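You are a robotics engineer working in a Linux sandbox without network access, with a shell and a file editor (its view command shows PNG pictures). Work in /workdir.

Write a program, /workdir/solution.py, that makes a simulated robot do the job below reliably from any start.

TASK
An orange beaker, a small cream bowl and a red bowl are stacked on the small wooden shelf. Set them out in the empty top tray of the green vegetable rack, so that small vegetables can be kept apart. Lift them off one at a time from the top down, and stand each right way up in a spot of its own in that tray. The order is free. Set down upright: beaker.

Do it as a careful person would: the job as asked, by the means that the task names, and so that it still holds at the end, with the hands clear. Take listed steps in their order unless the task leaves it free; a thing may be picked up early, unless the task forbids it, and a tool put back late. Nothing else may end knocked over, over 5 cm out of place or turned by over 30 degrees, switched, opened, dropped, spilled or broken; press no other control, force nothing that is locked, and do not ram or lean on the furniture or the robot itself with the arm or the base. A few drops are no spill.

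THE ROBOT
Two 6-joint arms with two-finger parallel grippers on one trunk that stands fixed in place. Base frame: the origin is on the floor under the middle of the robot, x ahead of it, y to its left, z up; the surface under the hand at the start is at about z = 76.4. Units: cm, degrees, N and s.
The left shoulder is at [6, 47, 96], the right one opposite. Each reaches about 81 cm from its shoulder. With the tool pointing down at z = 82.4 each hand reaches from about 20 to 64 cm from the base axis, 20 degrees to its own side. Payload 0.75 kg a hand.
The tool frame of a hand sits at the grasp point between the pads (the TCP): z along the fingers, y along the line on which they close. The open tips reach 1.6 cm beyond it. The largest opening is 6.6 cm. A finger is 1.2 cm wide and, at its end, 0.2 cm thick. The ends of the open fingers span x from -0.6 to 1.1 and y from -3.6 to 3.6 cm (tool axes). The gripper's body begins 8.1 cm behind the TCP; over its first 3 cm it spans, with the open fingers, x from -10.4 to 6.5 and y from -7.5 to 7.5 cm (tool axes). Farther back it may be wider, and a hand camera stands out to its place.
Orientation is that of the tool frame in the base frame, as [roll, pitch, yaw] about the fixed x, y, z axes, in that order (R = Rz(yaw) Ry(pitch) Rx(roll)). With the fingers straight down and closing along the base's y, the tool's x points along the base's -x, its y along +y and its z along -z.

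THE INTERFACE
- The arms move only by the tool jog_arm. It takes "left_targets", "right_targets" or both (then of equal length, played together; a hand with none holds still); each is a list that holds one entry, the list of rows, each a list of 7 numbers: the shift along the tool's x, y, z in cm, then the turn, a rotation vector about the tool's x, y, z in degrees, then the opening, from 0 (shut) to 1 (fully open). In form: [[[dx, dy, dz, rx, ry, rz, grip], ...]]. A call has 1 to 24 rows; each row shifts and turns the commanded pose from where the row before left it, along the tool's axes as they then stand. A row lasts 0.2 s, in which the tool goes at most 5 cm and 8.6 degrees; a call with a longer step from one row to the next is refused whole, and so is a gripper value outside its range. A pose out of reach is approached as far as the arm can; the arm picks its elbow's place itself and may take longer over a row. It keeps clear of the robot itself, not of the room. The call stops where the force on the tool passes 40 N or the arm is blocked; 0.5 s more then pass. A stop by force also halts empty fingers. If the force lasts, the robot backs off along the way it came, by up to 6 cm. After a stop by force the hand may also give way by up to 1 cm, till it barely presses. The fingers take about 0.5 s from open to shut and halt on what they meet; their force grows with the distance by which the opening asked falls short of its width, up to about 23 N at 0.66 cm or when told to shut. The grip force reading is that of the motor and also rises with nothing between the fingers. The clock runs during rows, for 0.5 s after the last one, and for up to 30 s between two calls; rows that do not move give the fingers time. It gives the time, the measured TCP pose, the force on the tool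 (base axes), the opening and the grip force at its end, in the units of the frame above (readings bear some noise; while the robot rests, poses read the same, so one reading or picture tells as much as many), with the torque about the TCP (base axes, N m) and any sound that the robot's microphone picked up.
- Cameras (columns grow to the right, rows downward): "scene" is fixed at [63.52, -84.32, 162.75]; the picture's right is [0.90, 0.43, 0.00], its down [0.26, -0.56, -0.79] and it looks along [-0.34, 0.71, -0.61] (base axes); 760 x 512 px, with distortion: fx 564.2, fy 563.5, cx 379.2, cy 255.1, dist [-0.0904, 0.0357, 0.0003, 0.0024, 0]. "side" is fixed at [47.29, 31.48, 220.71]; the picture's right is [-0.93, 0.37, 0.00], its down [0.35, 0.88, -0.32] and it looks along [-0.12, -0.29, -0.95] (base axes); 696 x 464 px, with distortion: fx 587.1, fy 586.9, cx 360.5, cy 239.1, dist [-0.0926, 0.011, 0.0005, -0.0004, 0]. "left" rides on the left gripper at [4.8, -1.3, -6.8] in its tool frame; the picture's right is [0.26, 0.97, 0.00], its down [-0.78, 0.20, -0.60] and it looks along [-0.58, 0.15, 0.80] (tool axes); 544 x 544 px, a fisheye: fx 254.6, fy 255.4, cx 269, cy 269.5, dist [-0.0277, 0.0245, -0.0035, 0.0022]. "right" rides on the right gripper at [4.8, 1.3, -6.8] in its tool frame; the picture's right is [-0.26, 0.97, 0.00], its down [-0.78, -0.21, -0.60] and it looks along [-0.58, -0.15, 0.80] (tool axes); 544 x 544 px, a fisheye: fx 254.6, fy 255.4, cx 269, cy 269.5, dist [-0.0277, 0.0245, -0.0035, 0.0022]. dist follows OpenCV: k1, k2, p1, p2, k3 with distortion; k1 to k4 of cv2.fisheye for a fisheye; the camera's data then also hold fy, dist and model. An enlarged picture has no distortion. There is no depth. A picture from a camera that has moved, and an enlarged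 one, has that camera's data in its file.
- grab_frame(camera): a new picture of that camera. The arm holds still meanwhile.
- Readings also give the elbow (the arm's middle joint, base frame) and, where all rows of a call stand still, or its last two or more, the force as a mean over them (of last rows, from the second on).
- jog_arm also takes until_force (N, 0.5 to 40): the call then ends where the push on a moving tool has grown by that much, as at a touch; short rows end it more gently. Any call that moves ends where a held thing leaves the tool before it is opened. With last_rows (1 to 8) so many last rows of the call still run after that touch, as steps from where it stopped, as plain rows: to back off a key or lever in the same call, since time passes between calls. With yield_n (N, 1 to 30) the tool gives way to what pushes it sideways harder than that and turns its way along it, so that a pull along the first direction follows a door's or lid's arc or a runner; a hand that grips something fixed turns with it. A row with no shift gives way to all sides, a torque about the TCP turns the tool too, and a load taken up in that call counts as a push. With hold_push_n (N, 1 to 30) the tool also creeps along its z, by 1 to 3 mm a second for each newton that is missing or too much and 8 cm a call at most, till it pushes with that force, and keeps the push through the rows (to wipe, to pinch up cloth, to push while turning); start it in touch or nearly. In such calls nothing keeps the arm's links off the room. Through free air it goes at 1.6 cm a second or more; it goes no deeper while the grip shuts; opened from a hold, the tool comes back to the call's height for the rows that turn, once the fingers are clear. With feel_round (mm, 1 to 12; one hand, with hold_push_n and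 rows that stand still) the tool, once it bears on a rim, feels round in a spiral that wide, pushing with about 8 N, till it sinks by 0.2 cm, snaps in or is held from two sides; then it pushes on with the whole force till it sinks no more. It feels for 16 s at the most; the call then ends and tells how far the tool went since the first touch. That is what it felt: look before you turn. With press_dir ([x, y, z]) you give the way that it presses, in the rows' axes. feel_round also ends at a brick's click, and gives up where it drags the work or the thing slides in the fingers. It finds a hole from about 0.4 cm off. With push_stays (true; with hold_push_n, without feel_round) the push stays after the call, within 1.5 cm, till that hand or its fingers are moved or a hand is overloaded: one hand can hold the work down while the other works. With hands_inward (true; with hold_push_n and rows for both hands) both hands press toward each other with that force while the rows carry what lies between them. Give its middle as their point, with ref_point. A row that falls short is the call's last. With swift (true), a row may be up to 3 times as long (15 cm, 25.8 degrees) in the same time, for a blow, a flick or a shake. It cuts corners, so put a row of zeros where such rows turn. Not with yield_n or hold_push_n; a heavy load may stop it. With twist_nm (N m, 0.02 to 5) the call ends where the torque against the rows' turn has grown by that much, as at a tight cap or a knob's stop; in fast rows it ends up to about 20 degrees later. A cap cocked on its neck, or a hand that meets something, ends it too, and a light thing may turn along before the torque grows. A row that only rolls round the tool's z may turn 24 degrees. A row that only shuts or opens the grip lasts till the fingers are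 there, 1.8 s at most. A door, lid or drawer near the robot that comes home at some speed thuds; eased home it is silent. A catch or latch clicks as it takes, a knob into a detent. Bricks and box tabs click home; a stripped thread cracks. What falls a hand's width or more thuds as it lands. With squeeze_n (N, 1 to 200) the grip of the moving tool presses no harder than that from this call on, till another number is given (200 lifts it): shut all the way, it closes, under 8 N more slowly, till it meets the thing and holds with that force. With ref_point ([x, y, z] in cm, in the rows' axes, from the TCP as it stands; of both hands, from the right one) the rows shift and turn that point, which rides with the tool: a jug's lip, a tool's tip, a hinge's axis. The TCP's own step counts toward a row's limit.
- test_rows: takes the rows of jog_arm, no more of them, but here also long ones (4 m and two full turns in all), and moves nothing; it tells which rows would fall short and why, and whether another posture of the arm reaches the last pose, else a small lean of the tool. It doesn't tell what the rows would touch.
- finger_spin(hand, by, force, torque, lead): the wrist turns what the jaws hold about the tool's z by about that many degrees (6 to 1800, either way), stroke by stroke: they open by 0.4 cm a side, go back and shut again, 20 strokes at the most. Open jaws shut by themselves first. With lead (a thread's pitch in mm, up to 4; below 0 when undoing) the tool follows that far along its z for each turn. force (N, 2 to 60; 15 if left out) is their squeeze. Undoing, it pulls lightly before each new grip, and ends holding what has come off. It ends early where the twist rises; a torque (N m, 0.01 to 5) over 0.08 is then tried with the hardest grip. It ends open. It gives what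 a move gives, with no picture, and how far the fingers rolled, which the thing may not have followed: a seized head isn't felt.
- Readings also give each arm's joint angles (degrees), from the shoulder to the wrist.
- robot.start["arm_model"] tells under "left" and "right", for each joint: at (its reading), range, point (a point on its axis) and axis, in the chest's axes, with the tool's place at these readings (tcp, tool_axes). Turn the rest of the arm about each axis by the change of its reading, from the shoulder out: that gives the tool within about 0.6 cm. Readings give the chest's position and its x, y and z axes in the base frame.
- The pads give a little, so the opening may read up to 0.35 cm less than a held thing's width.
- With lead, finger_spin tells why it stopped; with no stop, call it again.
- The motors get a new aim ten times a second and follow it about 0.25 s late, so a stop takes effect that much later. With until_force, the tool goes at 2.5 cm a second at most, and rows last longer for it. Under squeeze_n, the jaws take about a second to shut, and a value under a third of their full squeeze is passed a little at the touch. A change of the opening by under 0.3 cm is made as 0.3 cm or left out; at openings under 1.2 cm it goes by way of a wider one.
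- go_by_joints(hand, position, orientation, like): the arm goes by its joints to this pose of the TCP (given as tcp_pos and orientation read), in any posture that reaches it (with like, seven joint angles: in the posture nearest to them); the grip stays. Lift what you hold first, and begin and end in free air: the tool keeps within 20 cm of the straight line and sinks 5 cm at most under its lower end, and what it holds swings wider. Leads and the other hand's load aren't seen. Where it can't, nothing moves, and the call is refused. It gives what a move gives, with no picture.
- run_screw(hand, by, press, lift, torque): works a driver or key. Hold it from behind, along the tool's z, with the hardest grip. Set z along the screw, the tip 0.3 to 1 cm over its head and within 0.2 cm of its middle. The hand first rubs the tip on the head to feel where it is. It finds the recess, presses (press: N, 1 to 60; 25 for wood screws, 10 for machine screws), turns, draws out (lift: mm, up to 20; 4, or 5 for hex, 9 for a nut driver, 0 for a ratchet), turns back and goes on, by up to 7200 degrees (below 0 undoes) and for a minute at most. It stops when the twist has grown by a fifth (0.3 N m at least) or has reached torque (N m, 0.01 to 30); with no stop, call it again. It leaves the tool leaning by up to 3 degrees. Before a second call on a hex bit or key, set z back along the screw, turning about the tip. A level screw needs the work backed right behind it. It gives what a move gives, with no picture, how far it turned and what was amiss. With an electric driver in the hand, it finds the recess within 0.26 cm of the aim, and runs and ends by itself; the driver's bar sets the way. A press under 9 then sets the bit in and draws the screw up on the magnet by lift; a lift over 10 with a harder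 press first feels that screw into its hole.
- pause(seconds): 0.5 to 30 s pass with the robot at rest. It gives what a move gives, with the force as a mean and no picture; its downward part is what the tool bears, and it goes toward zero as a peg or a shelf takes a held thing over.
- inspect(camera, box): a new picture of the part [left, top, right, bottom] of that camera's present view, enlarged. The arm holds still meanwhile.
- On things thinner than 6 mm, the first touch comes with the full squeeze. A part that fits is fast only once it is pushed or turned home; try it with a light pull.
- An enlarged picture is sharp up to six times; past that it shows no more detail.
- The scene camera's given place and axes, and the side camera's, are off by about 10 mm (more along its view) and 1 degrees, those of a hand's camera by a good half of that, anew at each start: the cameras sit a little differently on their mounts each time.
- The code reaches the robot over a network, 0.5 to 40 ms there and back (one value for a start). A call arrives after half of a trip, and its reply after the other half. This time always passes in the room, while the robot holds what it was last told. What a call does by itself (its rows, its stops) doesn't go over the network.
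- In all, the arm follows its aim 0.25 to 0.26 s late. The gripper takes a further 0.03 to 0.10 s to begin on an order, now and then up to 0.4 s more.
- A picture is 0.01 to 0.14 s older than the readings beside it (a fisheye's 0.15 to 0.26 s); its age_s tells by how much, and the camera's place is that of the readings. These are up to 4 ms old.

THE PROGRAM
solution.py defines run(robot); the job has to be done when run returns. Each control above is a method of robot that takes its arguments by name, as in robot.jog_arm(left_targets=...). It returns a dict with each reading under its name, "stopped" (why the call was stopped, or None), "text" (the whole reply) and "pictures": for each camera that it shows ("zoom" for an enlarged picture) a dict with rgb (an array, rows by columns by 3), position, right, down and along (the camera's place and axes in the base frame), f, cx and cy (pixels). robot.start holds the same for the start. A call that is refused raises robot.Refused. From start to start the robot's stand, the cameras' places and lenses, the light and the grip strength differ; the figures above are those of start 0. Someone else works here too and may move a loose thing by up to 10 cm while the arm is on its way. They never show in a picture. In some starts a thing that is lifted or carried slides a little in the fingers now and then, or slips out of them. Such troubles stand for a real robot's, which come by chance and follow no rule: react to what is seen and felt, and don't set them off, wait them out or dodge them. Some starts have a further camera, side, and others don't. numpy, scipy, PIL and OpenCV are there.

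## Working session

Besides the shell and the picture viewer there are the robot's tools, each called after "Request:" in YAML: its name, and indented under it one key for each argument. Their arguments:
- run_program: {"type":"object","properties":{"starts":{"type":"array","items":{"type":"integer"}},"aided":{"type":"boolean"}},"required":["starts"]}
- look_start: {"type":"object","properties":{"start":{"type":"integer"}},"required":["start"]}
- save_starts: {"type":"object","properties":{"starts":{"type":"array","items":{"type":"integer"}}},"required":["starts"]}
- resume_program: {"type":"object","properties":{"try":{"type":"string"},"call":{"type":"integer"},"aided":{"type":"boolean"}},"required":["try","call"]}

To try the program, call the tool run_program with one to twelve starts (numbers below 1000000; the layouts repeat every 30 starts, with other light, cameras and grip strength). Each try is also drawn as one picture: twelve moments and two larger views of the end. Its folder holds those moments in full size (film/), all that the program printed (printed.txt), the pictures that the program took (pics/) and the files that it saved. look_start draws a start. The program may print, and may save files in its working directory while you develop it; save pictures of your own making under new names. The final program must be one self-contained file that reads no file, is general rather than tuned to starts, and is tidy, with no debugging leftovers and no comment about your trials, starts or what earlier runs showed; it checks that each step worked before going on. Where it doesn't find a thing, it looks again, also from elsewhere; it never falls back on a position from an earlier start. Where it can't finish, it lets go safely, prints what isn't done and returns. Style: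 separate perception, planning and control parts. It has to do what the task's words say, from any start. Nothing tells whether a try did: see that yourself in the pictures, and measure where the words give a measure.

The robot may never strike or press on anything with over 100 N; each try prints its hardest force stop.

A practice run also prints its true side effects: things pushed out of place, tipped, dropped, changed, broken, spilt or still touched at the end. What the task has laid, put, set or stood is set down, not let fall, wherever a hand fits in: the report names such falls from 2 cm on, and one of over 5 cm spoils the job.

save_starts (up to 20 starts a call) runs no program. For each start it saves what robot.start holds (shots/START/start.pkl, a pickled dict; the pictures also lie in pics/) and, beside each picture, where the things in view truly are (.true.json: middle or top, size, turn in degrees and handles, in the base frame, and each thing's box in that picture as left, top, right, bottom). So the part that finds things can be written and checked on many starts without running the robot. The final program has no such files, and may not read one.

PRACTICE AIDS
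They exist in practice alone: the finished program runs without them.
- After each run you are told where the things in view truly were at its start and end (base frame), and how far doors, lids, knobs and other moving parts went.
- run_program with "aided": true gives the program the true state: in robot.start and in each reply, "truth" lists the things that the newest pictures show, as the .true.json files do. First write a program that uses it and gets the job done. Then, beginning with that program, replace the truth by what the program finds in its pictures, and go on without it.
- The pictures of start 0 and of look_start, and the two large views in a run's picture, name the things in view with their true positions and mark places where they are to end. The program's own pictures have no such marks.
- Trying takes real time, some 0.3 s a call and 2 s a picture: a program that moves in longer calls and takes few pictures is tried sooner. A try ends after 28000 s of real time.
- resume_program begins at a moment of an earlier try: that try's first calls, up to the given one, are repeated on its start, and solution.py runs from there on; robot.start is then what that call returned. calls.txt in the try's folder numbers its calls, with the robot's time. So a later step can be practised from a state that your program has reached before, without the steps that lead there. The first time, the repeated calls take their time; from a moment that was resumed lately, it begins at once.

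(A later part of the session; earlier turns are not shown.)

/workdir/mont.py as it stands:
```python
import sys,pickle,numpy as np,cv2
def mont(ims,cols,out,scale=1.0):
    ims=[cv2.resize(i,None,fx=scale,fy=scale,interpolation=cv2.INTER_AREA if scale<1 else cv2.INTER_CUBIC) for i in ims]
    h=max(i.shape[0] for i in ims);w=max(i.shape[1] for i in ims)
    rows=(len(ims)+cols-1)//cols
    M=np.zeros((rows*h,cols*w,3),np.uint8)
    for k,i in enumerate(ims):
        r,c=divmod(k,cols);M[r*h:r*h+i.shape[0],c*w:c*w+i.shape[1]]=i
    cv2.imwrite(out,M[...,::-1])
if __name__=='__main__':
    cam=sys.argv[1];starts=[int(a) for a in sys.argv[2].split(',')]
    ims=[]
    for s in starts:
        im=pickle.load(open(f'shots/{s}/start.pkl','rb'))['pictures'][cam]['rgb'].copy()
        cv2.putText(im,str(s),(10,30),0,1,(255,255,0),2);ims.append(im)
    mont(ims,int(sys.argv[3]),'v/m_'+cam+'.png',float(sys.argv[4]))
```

```bash
cd /workdir && cat src/12_tray.py src/20_planning.py
```

```text
# ---- The tray -----------------------------------------------------------------------------

def tray_outline(step=0.8, corner=3.0):
    """Points along the walls' top in the tray's axes, with the outward direction at each."""
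    points, outward = [], []
    for along in (0, 1):
        for side in (-1, 1):
            for place in np.arange(corner - TRAY_HALF[along], TRAY_HALF[along] - corner, step):
                out = side * np.eye(3)[1 - along]
                points.append(place * np.eye(3)[along] + TRAY_HALF[1 - along] * out + TRAY_WALL * UP)
                outward.append(out)
    return np.array(points), np.array(outward)


def propose_tray(views):
    """A rough pose of the tray: the best match of its rectangle to the green that is seen from above."""
    xs, ys = np.meshgrid(np.arange(0.0, 90.0), np.arange(-100.0, 100.0), indexing="ij")
    plane = np.stack([xs, ys, np.full(xs.shape, WORK_HEIGHT + TRAY_WALL)], axis=-1)
    votes = np.zeros(xs.shape, np.float32)
    for view in views:
        pixels = view.project(plane)
        votes += view.shows(pixels) * (2 * greenness(view.colours(pixels)) - 1)
    offsets = np.stack(np.meshgrid(np.arange(-36, 37), np.arange(-36, 37), [0], indexing="ij"), axis=-1)[:, :, 0]
    best_score, best = 300.0, None
    for yaw in range(0, 180, 3):
        rot = turn(np.radians(yaw) * UP)
        margin = Tray(Pose(np.zeros(3), rot)).margin(offsets)
        scores = cv2.filter2D(votes, -1, np.where(margin > 0, 1.0, -1.0 * (margin > -4)), borderType=cv2.BORDER_CONSTANT)
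        index = np.unravel_index(scores.argmax(), scores.shape)
        if scores[index] > best_score:
            best_score, best = scores[index], Tray(Pose(plane[index] - TRAY_WALL * UP, rot))
    return best


def refine_tray(view, guess, pivot, spread=3.0, reaches=(24, 12, 6, 3, 2)):
    """Fits the walls' outline. The picture's lean about a pivot is fitted too, since the tray is level.

    Returns the tray, the rotation that levels the view, and the length of outline that agrees.
    """
    points, outward = tray_outline()
    inside = np.sum((points - guess.pose.local(view.pose.pos)) * outward, axis=1) > 0.5
    points, outward = points[inside], outward[inside]
    spreads = np.r_[spread, spread, 0.6, np.radians([2 * spread, 3.0, 3.0])]

    def tray_pose(x):
        return guess.pose.turned(turn(x[3] * UP)).shifted(x[:3])

    def predict(x, places=points):
        return view.project(tray_pose(x).apply(places), view.pose.turned(turn([x[4], x[5], 0.0]), pivot))

    def green_ends(pixels, normals):
        return sum(greenness(view.colours(pixels - step * normals)) - greenness(view.colours(pixels + step * normals))
                   for step in (1.0, 2.5)) / 2

    x = np.zeros(6)
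    for reach in reaches:
        pixels = predict(x)
        normals = across(pixels, predict(x, points + 0.05 * np.cross(UP, outward)))
        normals *= np.sign(np.sum((predict(x, points + 0.05 * outward) - pixels) * normals, axis=1, keepdims=True))
        found, strength = best_offsets(pixels, normals, reach, green_ends)
        in_sight = view.shows(found + 3 * normals) & view.shows(found - 3 * normals)
        x, errors = fit_edges(predict, x, spreads, found, normals,
                              0.2 * in_sight * ramp(strength, 0.3, 0.6), max(reach / 3, 1.0))
    agrees = in_sight & (np.abs(errors) < 2) & (strength > 0.4)
    return Tray(tray_pose(x)), turn([x[4], x[5], 0.0]), 0.8 * float(agrees.sum())

# ======================================================================================
# Planning
# ======================================================================================

class Trouble(Exception):
    """A step could not be done as planned."""


# ---- The arm ------------------------------------------------------------------------------

def joints_for(hand, pos, rot):
    """Waist, shoulder, elbow and the three wrist angles (degrees) for any array of tool poses."""
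    wrist = pos - WRIST_TO_TCP * rot[..., 2] - SHOULDERS[hand]
    span = np.linalg.norm(wrist, axis=-1)
    slope = np.arccos(wrist[..., 2] / span)
    upper = np.hypot(*UPPER_ARM)

    def corner(beside, opposite):
        return np.arccos(np.clip((beside ** 2 + span ** 2 - opposite ** 2) / (2 * beside * span), -1, 1))

    waist = np.arctan2(wrist[..., 1], wrist[..., 0])
    shoulder = slope - corner(upper, FOREARM) - np.arctan2(*UPPER_ARM)
    forearm = slope + corner(FOREARM, upper)
    frame = Rotation.from_euler("ZY", np.stack([waist, forearm], axis=-1).reshape(-1, 2)).as_matrix()
    rest = frame.reshape(*waist.shape, 3, 3).swapaxes(-1, -2) @ rot
    return np.degrees(np.stack([waist, shoulder, forearm - shoulder, np.arctan2(rest[..., 1, 2], rest[..., 0, 2]),
                                np.arccos(np.clip(rest[..., 2, 2], -1, 1)),
                                np.arctan2(rest[..., 2, 1], -rest[..., 2, 0])], axis=-1))


def pose_for(hand, joints):
    waist, shoulder, elbow = joints[:3]
    upper = Rotation.from_euler("ZY", [waist, shoulder], degrees=True)
    forearm = Rotation.from_euler("ZY", [waist, shoulder + elbow], degrees=True)
    tool = forearm * Rotation.from_euler("ZYZ", joints[3:], degrees=True)
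    wrist = SHOULDERS[hand] + upper.apply([UPPER_ARM[0], 0, UPPER_ARM[1]]) + forearm.apply(FOREARM * UP)
    return Pose(wrist + tool.apply(WRIST_TO_TCP * UP), tool.as_matrix())


def joint_margin(joints):
    """Degrees to the nearest end of a joint's working range; below 0 for a pose out of reach."""
    return np.minimum(joints - JOINT_RANGES[:, 0], JOINT_RANGES[:, 1] - joints).min(axis=-1)


# ---- What may be touched on the way ---------------------------------------------------------

def finger_balls(gap):
    """Balls (x, y, z, radius) in the tool's axes along the fingers."""
    return np.array([[*finger_point(side, gap, back, edge, True), 0.0]
                     for side in (-1, 1) for back in (0.0, 1.5, 3.0, 4.5) for edge in (0, 1)])


def body_balls(hand, gap):
    """The same for the rest of the hand: finger roots, rail, cameras and wrist."""
    roots = [[x, side * (gap / 2 + 1.6), z, 1.4] for x in (-1.5, 1.9) for side in (-1, 1) for z in (-4.9, -6.8)]
    rail = [[x, y, -9.6, 2.0] for x in (-1.0, 1.0) for y in (-6.0, -3.0, 0.0, 3.0, 6.0)]
    cameras = [[5.3, -1.3 * WARE_SIDE[hand], -7.4, 2.2], [-8.0, -1.0, -11.5, 3.6], [-8.0, 1.0, -11.5, 3.6]]
    wrist = [[0.0, 0.0, z, 4.5] for z in (-13.5, -17.0, -21.0)]
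    return np.array(roots + rail + cameras + wrist)


def ware_balls(rim):
    """Points round a ware's rim, belly and foot, in the axes in which the rim is given."""
    ware, ring = rim.ware, spokes(rim.axis, 16)
    levels = ((0.0, ware.radius + ware.half_band), (0.65, (2 * ware.radius + ware.foot_radius) / 3), (1.0, ware.foot_radius))
    points = np.concatenate([rim.centre - depth * ware.height * rim.axis + radius * ring for depth, radius in levels])
    return np.column_stack([points, np.zeros(len(points))])


def placed(balls, pos, rot):
    """Balls given in the tool's axes, at any array of tool poses."""
    centres = balls[:, :3] @ rot.swapaxes(-1, -2) + pos[..., None, :]
    return np.concatenate([centres, np.broadcast_to(balls[:, 3:], (*centres.shape[:-1], 1))], axis=-1)


def outside(beside, above):
    """Distance from a solid, given how far a point lies beside it and above it."""
    return np.hypot(np.maximum(beside, 0), np.maximum(above, 0)) + np.minimum(np.maximum(beside, above), 0)


class Scene:
    """Where the tray, the shelf and the wares were last seen."""

    def __init__(self, tray):
        self.tray = tray
        self.rims = {}
        self.stack_foot = None
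        self.balls = np.zeros((0, 4))

    def with_balls(self, balls):
        """The same scene with further things in the way."""
        scene = copy(self)
        scene.balls = balls
        return scene

    def in_tray(self, rim):
        return self.tray.margin(rim.centre) > 0 and rim.centre[2] < self.tray.floor + 14

    def nested(self, rim):
        """The wares that share a stack with a rim, its own included."""
        return {rim.ware} | {other.ware for other in self.rims.values()
                             if np.linalg.norm(flat(other.centre - rim.centre)) < max(other.ware.radius, rim.ware.radius)}

    def move_tray(self, tray):
        """Takes over a new sighting of the tray; what stands in it goes along."""
        change = tray.pose @ self.tray.pose.inverse()
        self.rims = {ware: rim.moved(change) if self.in_tray(rim) else rim for ware, rim in self.rims.items()}
        self.tray = tray

    @property
    def shelf_end(self):
        """The horizontal direction along the tray toward the end at which the shelf stands."""
        along = self.tray.pose.rot[:, 0]
        return along * np.sign(along @ (self.stack_foot - self.tray.pose.pos))

    def clearance(self, balls, ignore=(), supports=True):
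        """The least distance of balls (..., n, 4) from everything; supports are the tray's floor and the shelf."""
        points, z = balls[..., :3], balls[..., 2]
        local = self.tray.pose.local(points)
        margin = self.tray.margin(points)
        back = self.tray.pose.rot[:, 1] * np.sign(self.tray.pose.rot[0, 1])
        distances = [outside(np.abs(margin - TRAY_SIDE / 2) - TRAY_SIDE / 2, local[..., 2] - TRAY_WALL),
                     outside(np.linalg.norm(np.abs(local[..., :2]) - TRAY_HALF, axis=-1) - 2.5, local[..., 2] - TRAY_POST),
                     TRAY_HALF[1] - (points - self.tray.pose.pos) @ back,
                     outside(points[..., 0] - ROBOT_PLATE[0], z - ROBOT_PLATE[1])]
        if supports:
            distances.append(local[..., 2])
        if self.stack_foot is not None:
            offset = points - self.stack_foot
            beyond = offset @ self.shelf_end
            past_tray = (points - self.tray.pose.pos) @ self.shelf_end - TRAY_HALF[0]
            behind = offset @ back
            distances += [outside(np.maximum(room - beyond, -front - behind), offset[..., 2] - height)
                          for room, front, height in CLUTTER]
            distances.append(outside(CLUTTER[0][0] - behind, -beyond - 2))
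            if supports:
                distances.append(outside(np.maximum(5 - past_tray, -14 - behind), offset[..., 2]))
        for ware, rim in self.rims.items():
            if ware not in ignore:
                distances.append(outside(np.linalg.norm((points - rim.centre)[..., :2], axis=-1) - ware.radius - ware.half_band,
                                         z - rim.centre[2] - ware.radius * np.sin(np.radians(rim.tilt))))
        for ball in self.balls:
            distances.append(np.linalg.norm(points - ball[:3], axis=-1) - ball[3])
        return (np.min(distances, axis=0) - balls[..., 3]).min(axis=-1)


# ---- Grips and spots ------------------------------------------------------------------------

@dataclass(frozen=True)
class Grip:
    """A pinch on a ware's wall: where round the rim, and how far the hand leans along the wall (degrees)."""
    hand: str
    azimuth: float
    lean: float

    def pose(self, rim, rise=0.0, inward=0.0):
        """The tool's pose in the pinch, or drawn back up the wall, or off it toward the ware's middle."""
        ware = rim.ware
        flare, lean = np.radians([ware.flare, self.lean])
        along = unit(np.cross(rim.axis, heading(self.azimuth)))
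        out = np.cross(along, rim.axis)
        up_wall = np.cos(flare) * rim.axis + np.sin(flare) * out
        into = np.cross(up_wall, along)
        rot = axes_from(-np.cos(lean) * up_wall - np.sin(lean) * along, WARE_SIDE[self.hand] * into)
        pads = rim.centre + ware.radius * out + (rise - ware.bite / 2) * up_wall + inward * into
        return Pose(pads - rot @ [np.mean(TIP_X), 0.0, TIP_Z - ware.bite / 2 / np.cos(lean)], rot)


@dataclass(frozen=True)
class Transfer:
    """How a ware is taken, and how and where it is put."""
    take: Grip
    put: Grip
    spot: Rim
    score: float


def way_in(hand, rim):
    """From a spot in the tray to the place over the walls from which a ware is lowered to it."""
    inward = unit(SHOULDERS[hand] * [1, 1, 0] - rim.centre * [1, 1, 0])
    return (TRAY_WALL + 2.0) * UP + (rim.ware.radius - rim.ware.foot_radius) * inward


def lift_for(scene, rim):
    """How high a ware has to rise to come free of what it stands in."""
    tops = [scene.rims[ware].centre[2] for ware in scene.nested(rim) if ware is not rim.ware]
    return max([top - rim.foot[2] + 2.0 for top in tops] + [2.5])


def grip_quality(scene, grip, rim, shifts, away):
    """How good a grip is, up to 1, with the ware at several places and on its way from them; below 0 it won't do."""
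    pose = grip.pose(rim)
    pos = pose.pos + shifts + np.array([0.0, 0.3, 0.6, 1.0])[:, None, None] * away
    quality = np.minimum(joint_margin(joints_for(grip.hand, pos, pose.rot)).min(axis=0) / 8, 1.0)
    pos = pos[:, quality > 0]
    nested = scene.nested(scene.rims[rim.ware]) if len(shifts) == 1 else {rim.ware}
    room = np.minimum(scene.clearance(placed(finger_balls(PINCH_GAP), pos, pose.rot), nested),
                      scene.clearance(placed(body_balls(grip.hand, PINCH_GAP), pos, pose.rot), {rim.ware}))
    quality[quality > 0] = np.minimum(quality[quality > 0], (room.min(axis=0) - 0.3) / 2.2)
    return quality


def room_at(scene, ware, spots):
    """The gap between a ware and the tray's walls or the other wares, with its middle at some spots."""
    room = scene.tray.margin(spots) - TRAY_SIDE - ware.radius
    for other in scene.rims.values():
        if other.ware is not ware and scene.in_tray(other):
            apart = np.linalg.norm((spots - other.centre)[..., :2], axis=-1)
            room = np.minimum(room, apart - ware.radius - other.ware.radius - 1.0)
    return room


def home_of(scene, ware):
    """Where a ware should end: the first to come goes farthest from the shelf."""
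    return scene.tray.pose.pos + HOMES[TOP_DOWN.index(ware)] * scene.shelf_end + ware.height * UP


def plan_take(scene, hand, rim, lean, failed):
    """The best grip with a given lean on a ware where it stands, and its quality; grips that failed count less."""
    away = max(lift_for(scene, rim), LOOK_RISE) * UP
    options = []
    for azimuth in range(0, 360, 15):
        grip = Grip(hand, azimuth, lean)
        pose = grip.pose(rim)
        joints = joints_for(hand, pose.pos, pose.rot)
        ease = min(joint_margin(joints), 40) / 400 - abs(joints[5]) / 3000
        doubt = 0.6 ** sum(other.hand == hand and abs(wrapped(other.azimuth - azimuth)) < 25 for other in failed)
        options.append((doubt * grip_quality(scene, grip, rim, np.zeros((1, 3)), away)[0], ease, grip))
    quality, _, grip = max(options, key=lambda option: option[0] + option[1])
    return grip, quality


def plan_put(scene, take, ware):
    """The best spot, and turn of the ware there, for one that is held in a given grip; None if there is none."""
    grid = np.stack(np.meshgrid(np.arange(-24, 24.1, 1.5), np.arange(-10.5, 10.6, 1.5), [ware.height]), axis=-1)
    spots = scene.tray.pose.apply(grid.reshape(-1, 3))
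    spots = spots[room_at(scene, ware, spots) > 1.5]
    if len(spots) < 2:
        return None
    roomy = (room_at(scene, ware, spots) - 0.5) / 2.5
    astray = np.linalg.norm(spots - home_of(scene, ware), axis=1)
    away = way_in(take.hand, Rim(ware, spots, UP))
    best = None
    for azimuth in range(0, 360, 15):
        put = replace(take, azimuth=azimuth)
        quality = np.minimum(grip_quality(scene, put, Rim(ware, np.zeros(3), UP), spots, away), roomy)
        score = quality - 0.03 * np.minimum(astray, 8.0) - 0.002 * astray - abs(wrapped(azimuth - take.azimuth)) / 1500
        score[quality <= 0] = -np.inf
        if np.isfinite(score.max()) and (best is None or score.max() > best.score):
            best = Transfer(take, put, Rim(ware, spots[score.argmax()], UP), score.max())
    return best


def plan_transfer(scene, rim, failed):
    """The best way to bring a ware to its spot in the tray, or toward it."""
    best = None
    for lean in sorted(range(-40, 41, 10), key=abs):
        for hand in HANDS:
            take, quality = plan_take(scene, hand, rim, lean, failed)
            credit = quality - 2.8 / rim.ware.radius * (lean / 40) ** 2
            if quality > 0 and (best is None or credit + 0.95 > best.score):
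                transfer = plan_put(scene, take, rim.ware)
                if transfer and (best is None or transfer.score + credit > best.score):
                    best = replace(transfer, score=transfer.score + credit)
    if best is None:
        raise Trouble(f"no hand can bring the {rim.ware.name} to a free spot")
    return best


# ---- Viewpoints and routes ------------------------------------------------------------------

def hand_balls(hand, gap):
    return np.concatenate([finger_balls(gap), body_balls(hand, gap)])


def rest_pose(hand):
    """Tool down, high and near its own shoulder."""
    return pose_for(hand, np.array([-35.0 * np.sign(SHOULDERS[hand][1]), -27.0, 95.0, 0.0, 112.0, 0.0]))


def survey_pose(tray):
    """From where a hand's camera sees the whole tray past the open fingers."""
    return Pose(tray.pose.pos + [-1.0, 0.0, 33.0], axes_from([0.12, 0.0, -1.0], heading(90)))


def viewpoints(scene, hand, target, distance, present):
    """Reachable, free poses that point the tool at a target, the handiest first."""
    options = []
    for lean in (0, 15, 30, 45):
        for side in (0, -50, 50) if lean else (0,):
            back = np.cos(np.radians(lean)) * UP + np.sin(np.radians(lean)) * heading(bearing(SHOULDERS[hand] - target) + side)
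            for roll in range(0, 360, 30):
                pose = Pose(target + distance * back, axes_from(-back, heading(roll)))
                joints = joints_for(hand, pose.pos, pose.rot)
                if joint_margin(joints) > 3 and scene.clearance(placed(hand_balls(hand, FULL_GAP), pose.pos, pose.rot)) > 3:
                    options.append((lean + abs(side) / 10 + present.distance(pose)[1] / 6, pose))
    return [pose for _, pose in sorted(options, key=lambda option: option[0])]


def glide(start, goal, step, point=np.zeros(3), hump=0.0, long_way=False):
    """Poses from start to goal. A point of the tool goes straight or over a hump; the tool turns about the vertical."""
    x, y, z, w = Rotation.from_matrix(goal.rot @ start.rot.T).as_quat()
    yaw = np.radians(wrapped(np.degrees(2 * np.arctan2(z, w))))
    yaw -= long_way * np.copysign(2 * np.pi, yaw)
    lean = turn_vector(start.rot.T @ turn(-yaw * UP) @ goal.rot)
    first, last = start.apply(point), goal.apply(point)
    swing = abs(yaw) + np.linalg.norm(lean)
    length = np.linalg.norm(last - first) + 2.5 * hump + np.linalg.norm(point) * swing
    count = int(np.ceil(max(length / step, np.degrees(swing) / (2.0 * step), 1)))
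    poses = []
    for part in np.arange(1, count + 1) / count:
        rot = turn(part * yaw * UP) @ start.rot @ turn(part * lean)
        height = hump * min(1.0, 4 * part, 4 * (1 - part))
        poses.append(Pose(first + part * (last - first) + height * UP - rot @ point, rot))
    return poses


def plan_route(scene, hand, start, goal, gap, step, held=None):
    """Poses along the freest of several ways to a goal; held is a ware's rim in the tool's axes."""
    balls = hand_balls(hand, gap)
    if held:
        balls = np.concatenate([balls, ware_balls(held)])
    point = held.centre if held else np.zeros(3)
    options = []
    for long_way in (False, True):
        for hump in (0.0, 2.0, 4.0, 7.0, 10.0, 14.0, 19.0):
            poses = glide(start, goal, step, point, hump, long_way)
            pos, rot = np.array([p.pos for p in [start] + poses]), np.array([p.rot for p in [start] + poses])
            joints = joints_for(hand, pos, rot)
            if joint_margin(joints[1:]).min() < -4 or np.abs(np.diff(joints, axis=0)).max() > 60:
                continue
            room = scene.clearance(placed(balls, pos, rot), {held.ware} if held else ())
            if room.min() > min(0.5, room[0] - 0.2, room[-1] - 0.2):
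                options.append((min(room.min(), 2.0 if held else 4.0) - 0.04 * hump - long_way, poses))
    if not options:
        raise Trouble(f"the {hand} hand has no free way")
    return max(options, key=lambda option: option[0])[1]
```

```bash
cd /workdir && cat src/30_control.py src/40_job.py harness.py build.sh lg.sh show.py solution.py
```

```text
# ======================================================================================
# Control
# ======================================================================================

class Arm:
    """One arm with its gripper and camera.

    Friction holds each joint back, so the aim leads the wanted pose by an amount that is
    learnt for each joint and for each way that it turns.
    """

    def __init__(self, robot, hand):
        self.robot, self.hand = robot, hand
        self._read(robot.start)
        self.aim, self.opening = self.pose, FULL_GAP
        self.lead = np.array([-JOINT_PLAY, JOINT_PLAY])
        self.rising = np.zeros(6, bool)
        self.nominal_mount = self.pose.inverse() @ camera_pose(robot.start["pictures"][hand])
        self.mount, self.mount_agreement = self.nominal_mount, 0.0

    def _read(self, reply):
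        self.pose = Pose(np.array(reply[f"{self.hand}_tcp_pos"], float),
                         Rotation.from_euler("xyz", reply[f"{self.hand}_orientation"], degrees=True).as_matrix())
        self.gap = reply[f"{self.hand}_finger_gap"]

    def _joints(self, pose):
        return joints_for(self.hand, pose.pos, pose.rot)

    def _present_lead(self):
        return np.where(self.rising, self.lead[1], self.lead[0])

    def _send(self, aims):
        """Plays aims as rows, one every 0.2 s."""
        steps = [self.aim]
        for aim in aims:
            length, angle = steps[-1].distance(aim)
            count = int(max(length / 4.8, angle / 8.4)) + 1
            steps += [steps[-1].toward(aim, (n + 1) / count) for n in range(count)]
        changes = [before.inverse() @ after for before, after in zip(steps, steps[1:])]
        rows = np.array([[*c.pos, *np.degrees(turn_vector(c.rot)), self.opening / FULL_GAP] for c in changes]).tolist()
        for first in range(0, len(rows), 24):
            reply = self.robot.jog_arm(**{f"{self.hand}_targets": [rows[first:first + 24]]})
            self._read(reply)
            if reply["stopped"]:
                self.aim, self.lead = self.pose, np.array([-JOINT_PLAY, JOINT_PLAY])
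                raise Trouble(reply["stopped"])
            self.aim = steps[min(first + 24, len(rows))]

    def follow(self, poses, free=True):
        """Goes through poses. A move that ends in free air shows how much lead the joints need."""
        start = reached = self._joints(self.pose)
        aims = []
        for pose in poses:
            joints = self._joints(pose)
            moving = np.abs(joints - reached) > 0.12
            self.rising = np.where(moving, joints > reached, self.rising)
            reached = np.where(moving, joints, reached)
            aims.append(pose_for(self.hand, joints + self._present_lead()))
        self._send(aims + aims[-1:])
        if free:
            now = self._joints(self.pose)
            change = np.clip(self._joints(self.aim) - now - self._present_lead(), -2.0, 2.0)
            new_posture = np.abs(now - start).max() > 6
            self.lead += change * (np.array([~self.rising, self.rising]) | new_posture)
            self.lead = np.sort(self.lead, axis=0)

    def move(self, goal, step=1.0, free=True):
        self.follow(glide(self.pose, goal, step), free)

    def shift(self, by, step=1.0):
        self.move(self.pose.shifted(by), step)

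    def settle(self, point):
        """Brings the TCP onto a point close by; small errors sideways are left to the wrist, which has the least play."""
        for _ in range(4):
            error = np.abs(self.pose.local(point))
            if np.all(error < [0.25, 0.08, 0.35]):
                return
            if np.all(error < [0.6, 0.6, 0.35]):
                wrist = self.pose.apply(-WRIST_TO_TCP * UP)
                self.follow([self.pose.turned(turn_between(self.pose.pos - wrist, point - wrist), wrist)])
            else:
                self.move(Pose(point, self.pose.rot))

    def set_gap(self, gap):
        self.opening = gap
        self._send([self.aim] * 3)

    def look(self):
        picture = self.robot.grab_frame(camera=self.hand)["pictures"][self.hand]
        self.pose = camera_pose(picture) @ self.nominal_mount.inverse()
        return self.view_of(picture)

    def view_of(self, picture):
        """A picture from the present pose, with the camera's true place and the fingers marked as hiding."""
        view = View(picture)
        if self.gap > FULL_GAP - 0.2 and self.mount_agreement < 0.85:
            mount, agreement = fit_camera_mount(view, self.nominal_mount, self.gap)
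            if agreement > self.mount_agreement:
                self.mount, self.mount_agreement = mount, agreement
        view.pose = self.pose @ self.mount
        for side in (-1, 1):
            view.hide(self.pose.apply(finger_hull(side, self.gap)))
            view.hide(self.pose.apply(finger_root(side, self.gap)))
        return view

# ======================================================================================
# The job
# ======================================================================================

class Job:
    def __init__(self, robot):
        self.robot = robot
        self.arms = {hand: Arm(robot, hand) for hand in HANDS}
        self.scene = None
        self.failed = {ware: [] for ware in TOP_DOWN}

    def other(self, arm):
        return next(other for other in self.arms.values() if other is not arm)

    def nearest_arm(self, point):
        return self.arms[min(HANDS, key=lambda hand: np.linalg.norm(SHOULDERS[hand] - point))]

    @property
    def keeper(self):
        """The arm that watches the tray."""
        return self.nearest_arm(self.scene.tray.pose.pos)

    def go(self, arm, goal, gap, held=None):
        other = self.other(arm)
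        beside = placed(body_balls(other.hand, other.gap), other.pose.pos, other.pose.rot)
        route = plan_route(self.scene.with_balls(beside), arm.hand, arm.pose, goal, max(arm.gap, gap), 2.0 if held else 3.0, held)
        arm.opening = gap
        arm.follow(route)

    def park(self, arm):
        goal = survey_pose(self.scene.tray) if arm is self.keeper else rest_pose(arm.hand)
        if arm.pose.distance(goal)[0] > 3 or arm.opening < FULL_GAP:
            self.go(arm, goal, FULL_GAP)

    # ---- Looking round

    def survey_tray(self):
        """Sees the tray and what stands in it afresh. Returns the wares that are not to be seen there."""
        scene, arm = self.scene, self.keeper
        self.park(arm)
        view = arm.look()
        tray, level, length = refine_tray(view, scene.tray, arm.pose.pos)
        if length < 60:
            raise Trouble("the tray is not in sight")
        scene.move_tray(tray)
        view.pose = view.pose.turned(level, arm.pose.pos)
        missing = []
        for ware, rim in list(scene.rims.items()):
            if scene.in_tray(rim):
                seen = sight_rim(view, replace(rim, axis=UP), within(rim.centre, 14, 3))
                if seen:
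                    scene.rims[ware] = seen
                else:
                    missing.append(ware)
        return missing

    def find_things(self):
        views = [arm.view_of(self.robot.start["pictures"][hand]) for hand, arm in self.arms.items()]
        self.scene = scene = Scene(propose_tray(views))
        self.survey_tray()
        end = scene.tray.pose.rot[:, 0] * np.sign(-scene.tray.pose.pos[1] * scene.tray.pose.rot[1, 0])
        scene.stack_foot = scene.tray.pose.pos + (TRAY_HALF[0] + 15) * end + [-3.0, 0.0, 10.0]
        arm = self.nearest_arm(scene.stack_foot)
        self.go(arm, viewpoints(scene, arm.hand, scene.stack_foot + 10 * UP, 15.0, arm.pose)[0], FULL_GAP)
        view = arm.look()
        beaker = sight_rim(view, Rim(BEAKER, scene.stack_foot + 10 * UP, UP), within(scene.stack_foot + 10 * UP, 25, 8))
        if not beaker:
            raise Trouble("no beaker")
        scene.rims = {BEAKER: beaker, CREAM: Rim(CREAM, beaker.centre - 5.3 * UP, UP), RED: Rim(RED, beaker.centre - 5.5 * UP, UP)}
        scene.stack_foot = beaker.centre - 11.4 * UP

    # ---- Taking and putting

    def sight(self, arm, guess, reach):
        rim = sight_rim(arm.look(), guess, within(guess.centre, reach, 3.0))
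        if rim is None:
            raise Trouble(f"the {guess.ware.name} is not where it was")
        for ware in self.scene.nested(guess):
            self.scene.rims[ware] = replace(self.scene.rims[ware], centre=self.scene.rims[ware].centre + rim.centre - guess.centre)
        self.scene.rims[rim.ware] = rim
        return rim

    def take(self, arm, grip, rim):
        ware = rim.ware
        tight = ware is CREAM and RED in self.scene.nested(rim)
        gap, inward = (1.35, 0.2) if tight else (PINCH_GAP, 0.0)
        self.go(arm, grip.pose(replace(rim, axis=UP)).shifted(LOOK_RISE * UP), gap)
        rim = self.sight(arm, rim, 14.0)
        arm.move(grip.pose(rim, ware.bite + 1.3, inward))
        for _ in range(5):
            rim = self.sight(arm, rim, 14.0)
            hover = grip.pose(rim, ware.bite + 1.3, inward).pos
            near = np.linalg.norm(hover - arm.pose.pos) < 0.7
            arm.settle(hover)
            if near:
                break
        else:
            raise Trouble("no alignment")
        entry = grip.pose(rim, ware.bite - 0.5, inward).pos
        arm.move(Pose(entry, arm.pose.rot), 0.5)
        arm.settle(entry)
        arm.move(Pose(grip.pose(rim, 0.0, inward).pos, arm.pose.rot), 0.5, free=False)
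        rim = self.sight(arm, rim, 2.0)
        arm.set_gap(0.0)
        rim = self.sight(arm, rim, 2.0)
        held = rim.moved(arm.pose.inverse())
        arm.shift(lift_for(self.scene, rim) * UP, 0.7)
        return self.in_hand(arm, held)[0]

    def in_hand(self, arm, held):
        view = arm.look()
        guess = held.moved(arm.pose)
        rim = sight_rim(view, guess, within(guess.centre, 4.0, 4.0), 12.0)
        if rim is None:
            raise Trouble("not in the hand")
        return rim.moved(arm.pose.inverse()), view

    def put(self, arm, plan, held):
        scene, spot, ware = self.scene, plan.spot, held.ware
        up = UP

        def tool_at(spot):
            nominal = plan.put.pose(spot)
            rot = turn_between(nominal.rot @ held.axis, up) @ nominal.rot
            return Pose(spot.centre - rot @ held.centre, rot)

        inside = scene.in_tray(scene.rims[ware])
        self.go(arm, tool_at(spot).shifted(2.5 * UP if inside else way_in(arm.hand, spot)), 0.0, held)
        held, view = self.in_hand(arm, held)
        view.hide(ware_balls(held.moved(arm.pose))[:, :3])
        tray, level, length = refine_tray(view, scene.tray, arm.pose.pos, 1.0)
        if length > 20:
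            spot = spot.moved(tray.pose @ scene.tray.pose.inverse())
            scene.move_tray(tray)
        arm.move(tool_at(spot).shifted(1.5 * UP), 0.8)
        held, view = self.in_hand(arm, held)
        for n in range(1, 10):
            goal = tool_at(spot).shifted((1.3 - 0.35 * n) * UP)
            arm.follow([goal], False)
            if arm.pose.pos[2] - goal.pos[2] > 0.5:
                break
        held, view = self.in_hand(arm, held)
        arm.set_gap(PINCH_GAP)
        scene.rims[ware] = held.moved(arm.pose)
        rim = self.sight(arm, scene.rims[ware], 3.0)
        arm.move(Pose(plan.put.pose(rim, ware.bite + 2.5).pos, arm.pose.rot), 0.7)
        self.sight(arm, rim, 3.0)

    def transfer(self, ware):
        plan = plan_transfer(self.scene, replace(self.scene.rims[ware], axis=UP), self.failed[ware])
        arm = self.arms[plan.take.hand]
        self.park(self.other(arm))
        if arm is not self.keeper:
            self.survey_tray()
        self.put(arm, plan, self.take(arm, plan.take, self.scene.rims[ware]))

    def run(self):
        self.find_things()
        for ware in TOP_DOWN:
            self.transfer(ware)
            if ware is not RED and np.linalg.norm(self.scene.rims[ware].centre - home_of(self.scene, ware)) > 6:
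                self.transfer(ware)
        self.park(self.other(self.keeper))
        print(self.survey_tray())


def run(robot):
    Job(robot).run()
"""dev wrapper: logs calls, estimates and truth to log.txt / log.pkl"""
import sys,pickle,time,traceback,numpy as np
sys.path.insert(0,'/workdir')
import sol
np.set_printoptions(precision=2,suppress=True,linewidth=200)
class Wrap:
    def __init__(s,robot):
        s.r=robot;s.start=robot.start;s.Refused=robot.Refused;s.f=open('log.txt','w');s.n=0;s.np=0;s.truth=robot.start.get('truth');s.rec=[];s.clock=0
    def say(s,*a): print(*a,file=s.f,flush=True)
    def __getattr__(s,name):
        def call(**kw):
            r=getattr(s.r,name)(**kw);s.n+=1
            if r.get('truth') and r.get('pictures'): s.truth=r['truth']
            if r.get('pictures'): s.np+=1
            if name=='jog_arm':
                h=[k for k in kw if k.endswith('_targets')][0][:-8];s.clock=r['clock']
                snd=[l for l in r['text'].split('\n') if 'sound' in l or 'hear' in l or 'thud' in l]
                s.say(f"  #{s.n} t{r['clock']:.0f} {h} rows {len(kw[h+'_targets'][0])} p",np.array(r[h+'_tcp_pos']),'gap',r[h+'_finger_gap'],'gf',r[h+'_grasp_force'],'F',np.array(r[h+'_ft_force']),r['stopped'] or '',*snd)
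            else: s.say(f"  #{s.n} {name}",kw.get('camera',''),'pic',s.np)
            return r
        return call
    def true(s,ware):
        if not s.truth: return None
        for t in s.truth:
            if t['name']=='beaker' and ware.name=='beaker': return t
            if t['name']=='enamel bowl' and ware.name!='beaker' and (max(t['size'][:2])>13.4)==(ware.name=='red bowl'): return t
def run(robot,main=None):
    W=Wrap(robot);t0=time.time()
    def patch(obj,name,after):
        f=getattr(obj,name)
        def g(*a,**k):
            r=f(*a,**k);after(r,*a,**k);return r
        setattr(obj,name,g)
    arms=[];patch(sol.Arm,'__init__',lambda r,self,*a:arms.append(self));last=[None]
    def seen(view,self,*a,**k):
        last[0]=self;W.rec.append(dict(n=W.n,hand=self.hand,tool=(self.pose.pos,self.pose.rot),cam=(view.pose.pos,view.pose.rot),gap=self.gap,pic=a[0],truth=W.truth,rims=[]))
    patch(sol.Arm,'view_of',seen)
    def rimlog(r,view,guess,*a,**k):
        ware=getattr(guess,'ware',guess);t=W.true(ware)
        W.rec[-1]['rims'].append((ware.name,None if r is None else (r.centre,r.axis,r.support,r.extent),(guess.centre,guess.axis) if guess is not ware else None))
        if r is None: W.say('   RIM',ware.name,'NONE',t and t['centre']);return
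        loc=r.moved(last[0].pose.inverse())
        W.say('   RIM',ware.name,r.centre,f'tilt {r.tilt:.1f} sup {r.support:.2f} ext {r.extent:.2f} pinch',sol.pinch_point(loc),loc.axis,'' if not t else f"true {np.array(t['centre'])} tilt {t['tilt']}")
    patch(sol,'sight_rim',rimlog)
    patch(sol,'refine_tray',lambda r,*a,**k:W.say('   TRAY',r[0].pose.pos,round(sol.bearing(r[0].pose.rot[:,0]),1),np.degrees(sol.turn_vector(r[1])),round(r[2],2)))
    patch(sol,'plan_transfer',lambda r,*a,**k:W.say('PLAN',r.spot.ware.name,r.take,r.put.azimuth,r.spot.centre,round(r.score,2)))
    patch(sol.Arm,'follow',lambda r,self,poses,*a,**k:W.say('        err',self.pose.pos-poses[-1].pos,round(self.pose.distance(poses[-1])[1],1),'lead',self.lead[:,1:3].T.ravel(),'elbow',round(self._joints(self.pose)[2])))
    pr=print
    sol.print=lambda *a:(W.say('PRINT',*a),pr(*a))
    try: (main or sol.run)(W)
    except Exception as e:
        W.say(traceback.format_exc());print('EXC',repr(e))
    finally:
        W.say('mounts',[(a.hand,a.mount.pos-a.nominal_mount.pos,round(a.mount_agreement,2)) for a in arms],'real s',round(time.time()-t0))
        pickle.dump(W.rec,open('log.pkl','wb'))
cat src/*.py > ${1:-sol.py}
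# lg.sh RUN [pattern] : compact log
grep -v '^        err' runs/$1/log.txt | sed -e 's/  */ /g' -e 's/\[ /[/g' | cut -c1-${2:-190}
"""show.py RUN first last [scale] : hand pictures of a run with the fitted rims"""
import sys,pickle,glob,numpy as np,cv2
from sol import *
from mont import mont
def load(run): return pickle.load(open(glob.glob(f'runs/{run}')[0]+'/log.pkl','rb'))
def view(r):
    v=View(r['pic']);v.pose=Pose(*r['cam']);T=Pose(*r['tool'])
    for side in(-1,1):
        v.hide(T.apply(finger_hull(side,r['gap'])));v.hide(T.apply(finger_root(side,r['gap'])))
    return v
W={w.name:w for w in TOP_DOWN}
def draw(r):
    v=view(r);im=v.rgb.copy()
    for name,f,g in r['rims']:
        if f:
            for p in v.project(f[0]+W[name].radius*spokes(f[1],40)): cv2.circle(im,tuple(np.rint(p).astype(int)),1,(0,255,255),-1)
    cv2.putText(im,f"#{r['n']}",(5,25),0,.8,(255,255,0),2);return im
if __name__=='__main__':
    rec=load(sys.argv[1])
    if ',' in sys.argv[2]: sel=[r for r in rec if r['n'] in map(int,sys.argv[2].strip(',').split(','))];sc=float(sys.argv[3]) if len(sys.argv)>3 else .7
    else: sel=[r for r in rec if int(sys.argv[2])<=r['n']<=int(sys.argv[3])];sc=float(sys.argv[4]) if len(sys.argv)>4 else .7
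    mont([draw(r) for r in sel],min(len(sel),int(1600/(544*sc))),'v/a.png',sc)
import sys; sys.path.insert(0,'/workdir')
from harness import run
```

```bash
cd /workdir && ls runs; sh lg.sh 010_start4; echo ------; sh lg.sh 010_start0; python3 show.py 010_start4 0 3
```

```text
003_start0
004_start2
005_start0
005_start1
005_start3
006_start4
006_start8
007_start4
007_start8
007_start9
008_start4
009_start0
009_start4
010_start0
010_start4
 #1 t3 right rows 7 p [39.14 -20.04 109.21] gap 6.6 gf 0.1 F [11.9 11.9 8.9] 
 #2 grab_frame right pic 1
 TRAY [40. -20.83 76.42] 89.7 [0.76 3.63 0. ] 35.2
Traceback (most recent call last):
 File "/workdir/harness.py", line 50, in run
 try: (main or sol.run)(W)
 ~~~~~~~~~~~~~~~~~^^^
 File "/workdir/sol.py", line 1218, in run
 Job(robot).run()
 ~~~~~~~~~~~~~~^^
 File "/workdir/sol.py", line 1208, in run
 self.find_things()
 ~~~~~~~~~~~~~~~~^^
 File "/workdir/sol.py", line 1110, in find_things
 self.survey_tray()
 ~~~~~~~~~~~~~~~~^^
 File "/workdir/sol.py", line 1094, in survey_tray
 raise Trouble("the tray is not in sight")
sol.Trouble: the tray is not in sight

mounts [('left', array([-0.36, -0.08, 0.96]), 0.89), ('right', array([-1.45, -0.59, 0.89]), 0.89)] real s 3
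------
 #1 t3 right rows 7 p [39.99 -29.93 109.09] gap 6.6 gf 0.0 F [1.5 1.9 7.6] 
 #2 grab_frame right pic 1
 TRAY [41.7 -30.94 76.45] 87.8 [-0.38 4.29 0. ] 115.2
 #3 t4 left rows 5 p [36.36 10.85 110.51] gap 6.6 gf 0.1 F [12.6 -21.5 11.3] 
 #4 grab_frame left pic 2
 RIM beaker [38.09 12.94 97.65] tilt 3.4 sup 0.94 ext 0.94 pinch [-0.32 -1.16 13.31] [-0.29 0.05 -0.95] true [39. 13. 92.9] tilt 0
PLAN beaker Grip(hand='left', azimuth=135, lean=20) 60 [36.44 -11.23 86.45] 1.43
 #5 grab_frame right pic 3
 TRAY [41.55 -31.07 76.55] 87.9 [-0.55 4.42 0. ] 115.2
 #6 t11 left rows 24 p [35.57 14.45 104.63] gap 2.24 gf 0.0 F [13.3 -17.1 5.6] 
 #7 t13 left rows 5 p [35.39 14.97 103.56] gap 2.24 gf 0.0 F [11.3 -16.1 5.1] 
 #8 grab_frame left pic 4
 RIM beaker [38.4 13.51 97.75] tilt 3.9 sup 0.89 ext 0.72 pinch [0.59 -0.18 6.54] [0.41 0.08 -0.91] true [39. 13. 92.9] tilt 0
 #9 t14 left rows 5 p [35.39 15.85 100.58] gap 2.24 gf 0.1 F [9.9 -14. 2.8] 
 #10 grab_frame left pic 5
 RIM beaker [38.55 13.62 97.9 ] tilt 4.7 sup 0.93 ext 0.69 pinch [0.38 0.3 2.76] [0.34 0.12 -0.93] true [39. 13. 92.9] tilt 0
 #11 t15 left rows 2 p [35.77 15.87 100.57] gap 2.24 gf 0.1 F [10.9 -16.1 2.7] 
 #12 t17 left rows 5 p [35.85 15.85 99.21] gap 2.24 gf 0.1 F [1.4 -1.2 6.3] 
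 #13 t18 left rows 2 p [35.52 15.66 98.98] gap 2.24 gf 0.1 F [1.6 -2.4 5.8] 
 #14 t19 left rows 4 p [35.54 15.54 97.66] gap 2.24 gf 0.0 F [0.1 -2.4 5.5] 
 #15 grab_frame left pic 6
 RIM beaker [38.66 13.77 97.94] tilt 5.0 sup 0.75 ext 0.52 pinch [0.49 0.16 -0.41] [0.32 0.15 -0.94] true [39. 13. 92.9] tilt 0
 #16 t20 left rows 3 p [35.57 15.61 97.57] gap 0.34 gf 23.0 F [-2.7 3.6 3.6] 
 #17 grab_frame left pic 7
 RIM beaker [38.37 13.88 98.02] tilt 3.0 sup 0.88 ext 0.42 pinch [0.41 -0.12 -0.45] [0.32 0.1 -0.94] true [38.8 13.1 93. ] tilt 2
 #18 t23 left rows 11 p [35.47 15.7 104.25] gap 0.34 gf 23.3 F [0.5 -1.5 -8.8] 
 #19 grab_frame left pic 8
 RIM beaker [38.2 14.06 104.82] tilt 2.8 sup 0.75 ext 0.36 pinch [0.44 -0.2 -0.62] [0.31 0.11 -0.95] true [38.8 13.3 99.7] tilt 3
 #20 t29 left rows 22 p [37.08 -7.37 93.99] gap 0.34 gf 22.9 F [-14.1 27.1 -5.4] 
 #21 grab_frame left pic 9
 RIM beaker [36.12 -10.37 94.59] tilt 1.1 sup 1.00 ext 0.47 pinch [0.41 -0.18 -0.53] [0.32 0.1 -0.94] true [36. -11.1 89.1] tilt 2
 TRAY [41.22 -30.57 76.45] 89.0 [0.25 -0.93 0. ] 50.4
 #22 t31 left rows 10 p [36.73 -7.84 87.39] gap 0.34 gf 23.1 F [3.2 -3. 4.3] 
 #23 grab_frame left pic 10
 RIM beaker [35.67 -10.99 87.77] tilt 1.4 sup 1.00 ext 0.48 pinch [0.46 -0.06 -0.18] [0.33 0.08 -0.94] true [35.6 -11.6 82.5] tilt 2
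 #24 t32 left rows 2 p [36.72 -7.44 86.52] gap 0.34 gf 23.3 F [5.2 -9.4 5.6] 
 #25 t33 left rows 2 p [36.81 -7.47 86.43] gap 0.34 gf 22.5 F [10.2 -18.6 9.1] 
 #26 t34 left rows 2 p [36.87 -7.55 86.42] gap 0.34 gf 23.5 F [11.1 -17.5 11.3] 
 #27 t35 left rows 2 p [36.9 -7.59 86.39] gap 0.34 gf 23.1 F [10.4 -16.1 14.3] 
 #28 t36 left rows 2 p [36.95 -7.67 86.38] gap 0.34 gf 23.2 F [9. -14.3 13.4] 
 #29 grab_frame left pic 11
 RIM beaker [35.92 -10.73 86.95] tilt 0.7 sup 1.00 ext 0.48 pinch [0.44 -0.15 -0.49] [0.35 0.08 -0.93] true [35.8 -11.5 81.5] tilt 3
 #30 t37 left rows 3 p [36.75 -7.46 85.67] gap 2.24 gf 0.1 F [3. -4.6 6.2] 
 #31 grab_frame left pic 12
 RIM beaker [35.53 -10.98 86.9 ] tilt 1.4 sup 0.93 ext 0.54 pinch [0.51 0.43 -1.05] [0.34 0.06 -0.94] true [35.2 -11.8 81.5] tilt 2
 #32 t40 left rows 9 p [36.91 -7.21 90.13] gap 2.24 gf 0.0 F [-0.9 -1.1 -8.6] 
 #33 grab_frame left pic 13
 RIM beaker [35.33 -11.24 86.8 ] tilt 2.7 sup 0.97 ext 0.71 pinch [0.18 0.71 3.82] [0.35 0.04 -0.94] true [35.2 -11.7 81.4] tilt 0
PLAN beaker Grip(hand='right', azimuth=165, lean=0) 165 [40.92 -48.57 86.45] 2.0
Traceback (most recent call last):
 File "/workdir/harness.py", line 50, in run
 try: (main or sol.run)(W)
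 ~~~~~~~~~~~~~~~~~^^^
 File "/workdir/sol.py", line 1218, in run
 Job(robot).run()
 ~~~~~~~~~~~~~~^^
 File "/workdir/sol.py", line 1212, in run
 self.transfer(ware)
 ~~~~~~~~~~~~~^^^^^^
 File "/workdir/sol.py", line 1202, in transfer
 self.park(self.other(arm))
 ~~~~~~~~~^^^^^^^^^^^^^^^^^
 File "/workdir/sol.py", line 1083, in park
 self.go(arm, goal, FULL_GAP)
 ~~~~~~~^^^^^^^^^^^^^^^^^^^^^
 File "/workdir/sol.py", line 1076, in go
 route = plan_route(self.scene.with_balls(beside), arm.hand, arm.pose, goal, max(arm.gap, gap), 2.0 if held else 3.0, held)
 File "/workdir/sol.py", line 942, in plan_route
 raise Trouble(f"the {hand} hand has no free way")
sol.Trouble: the left hand has no free way

mounts [('left', array([0.64, -0.19, 0.21]), 0.95), ('right', array([0.55, 0.4 , -0.39]), 0.97)] real s 44
```

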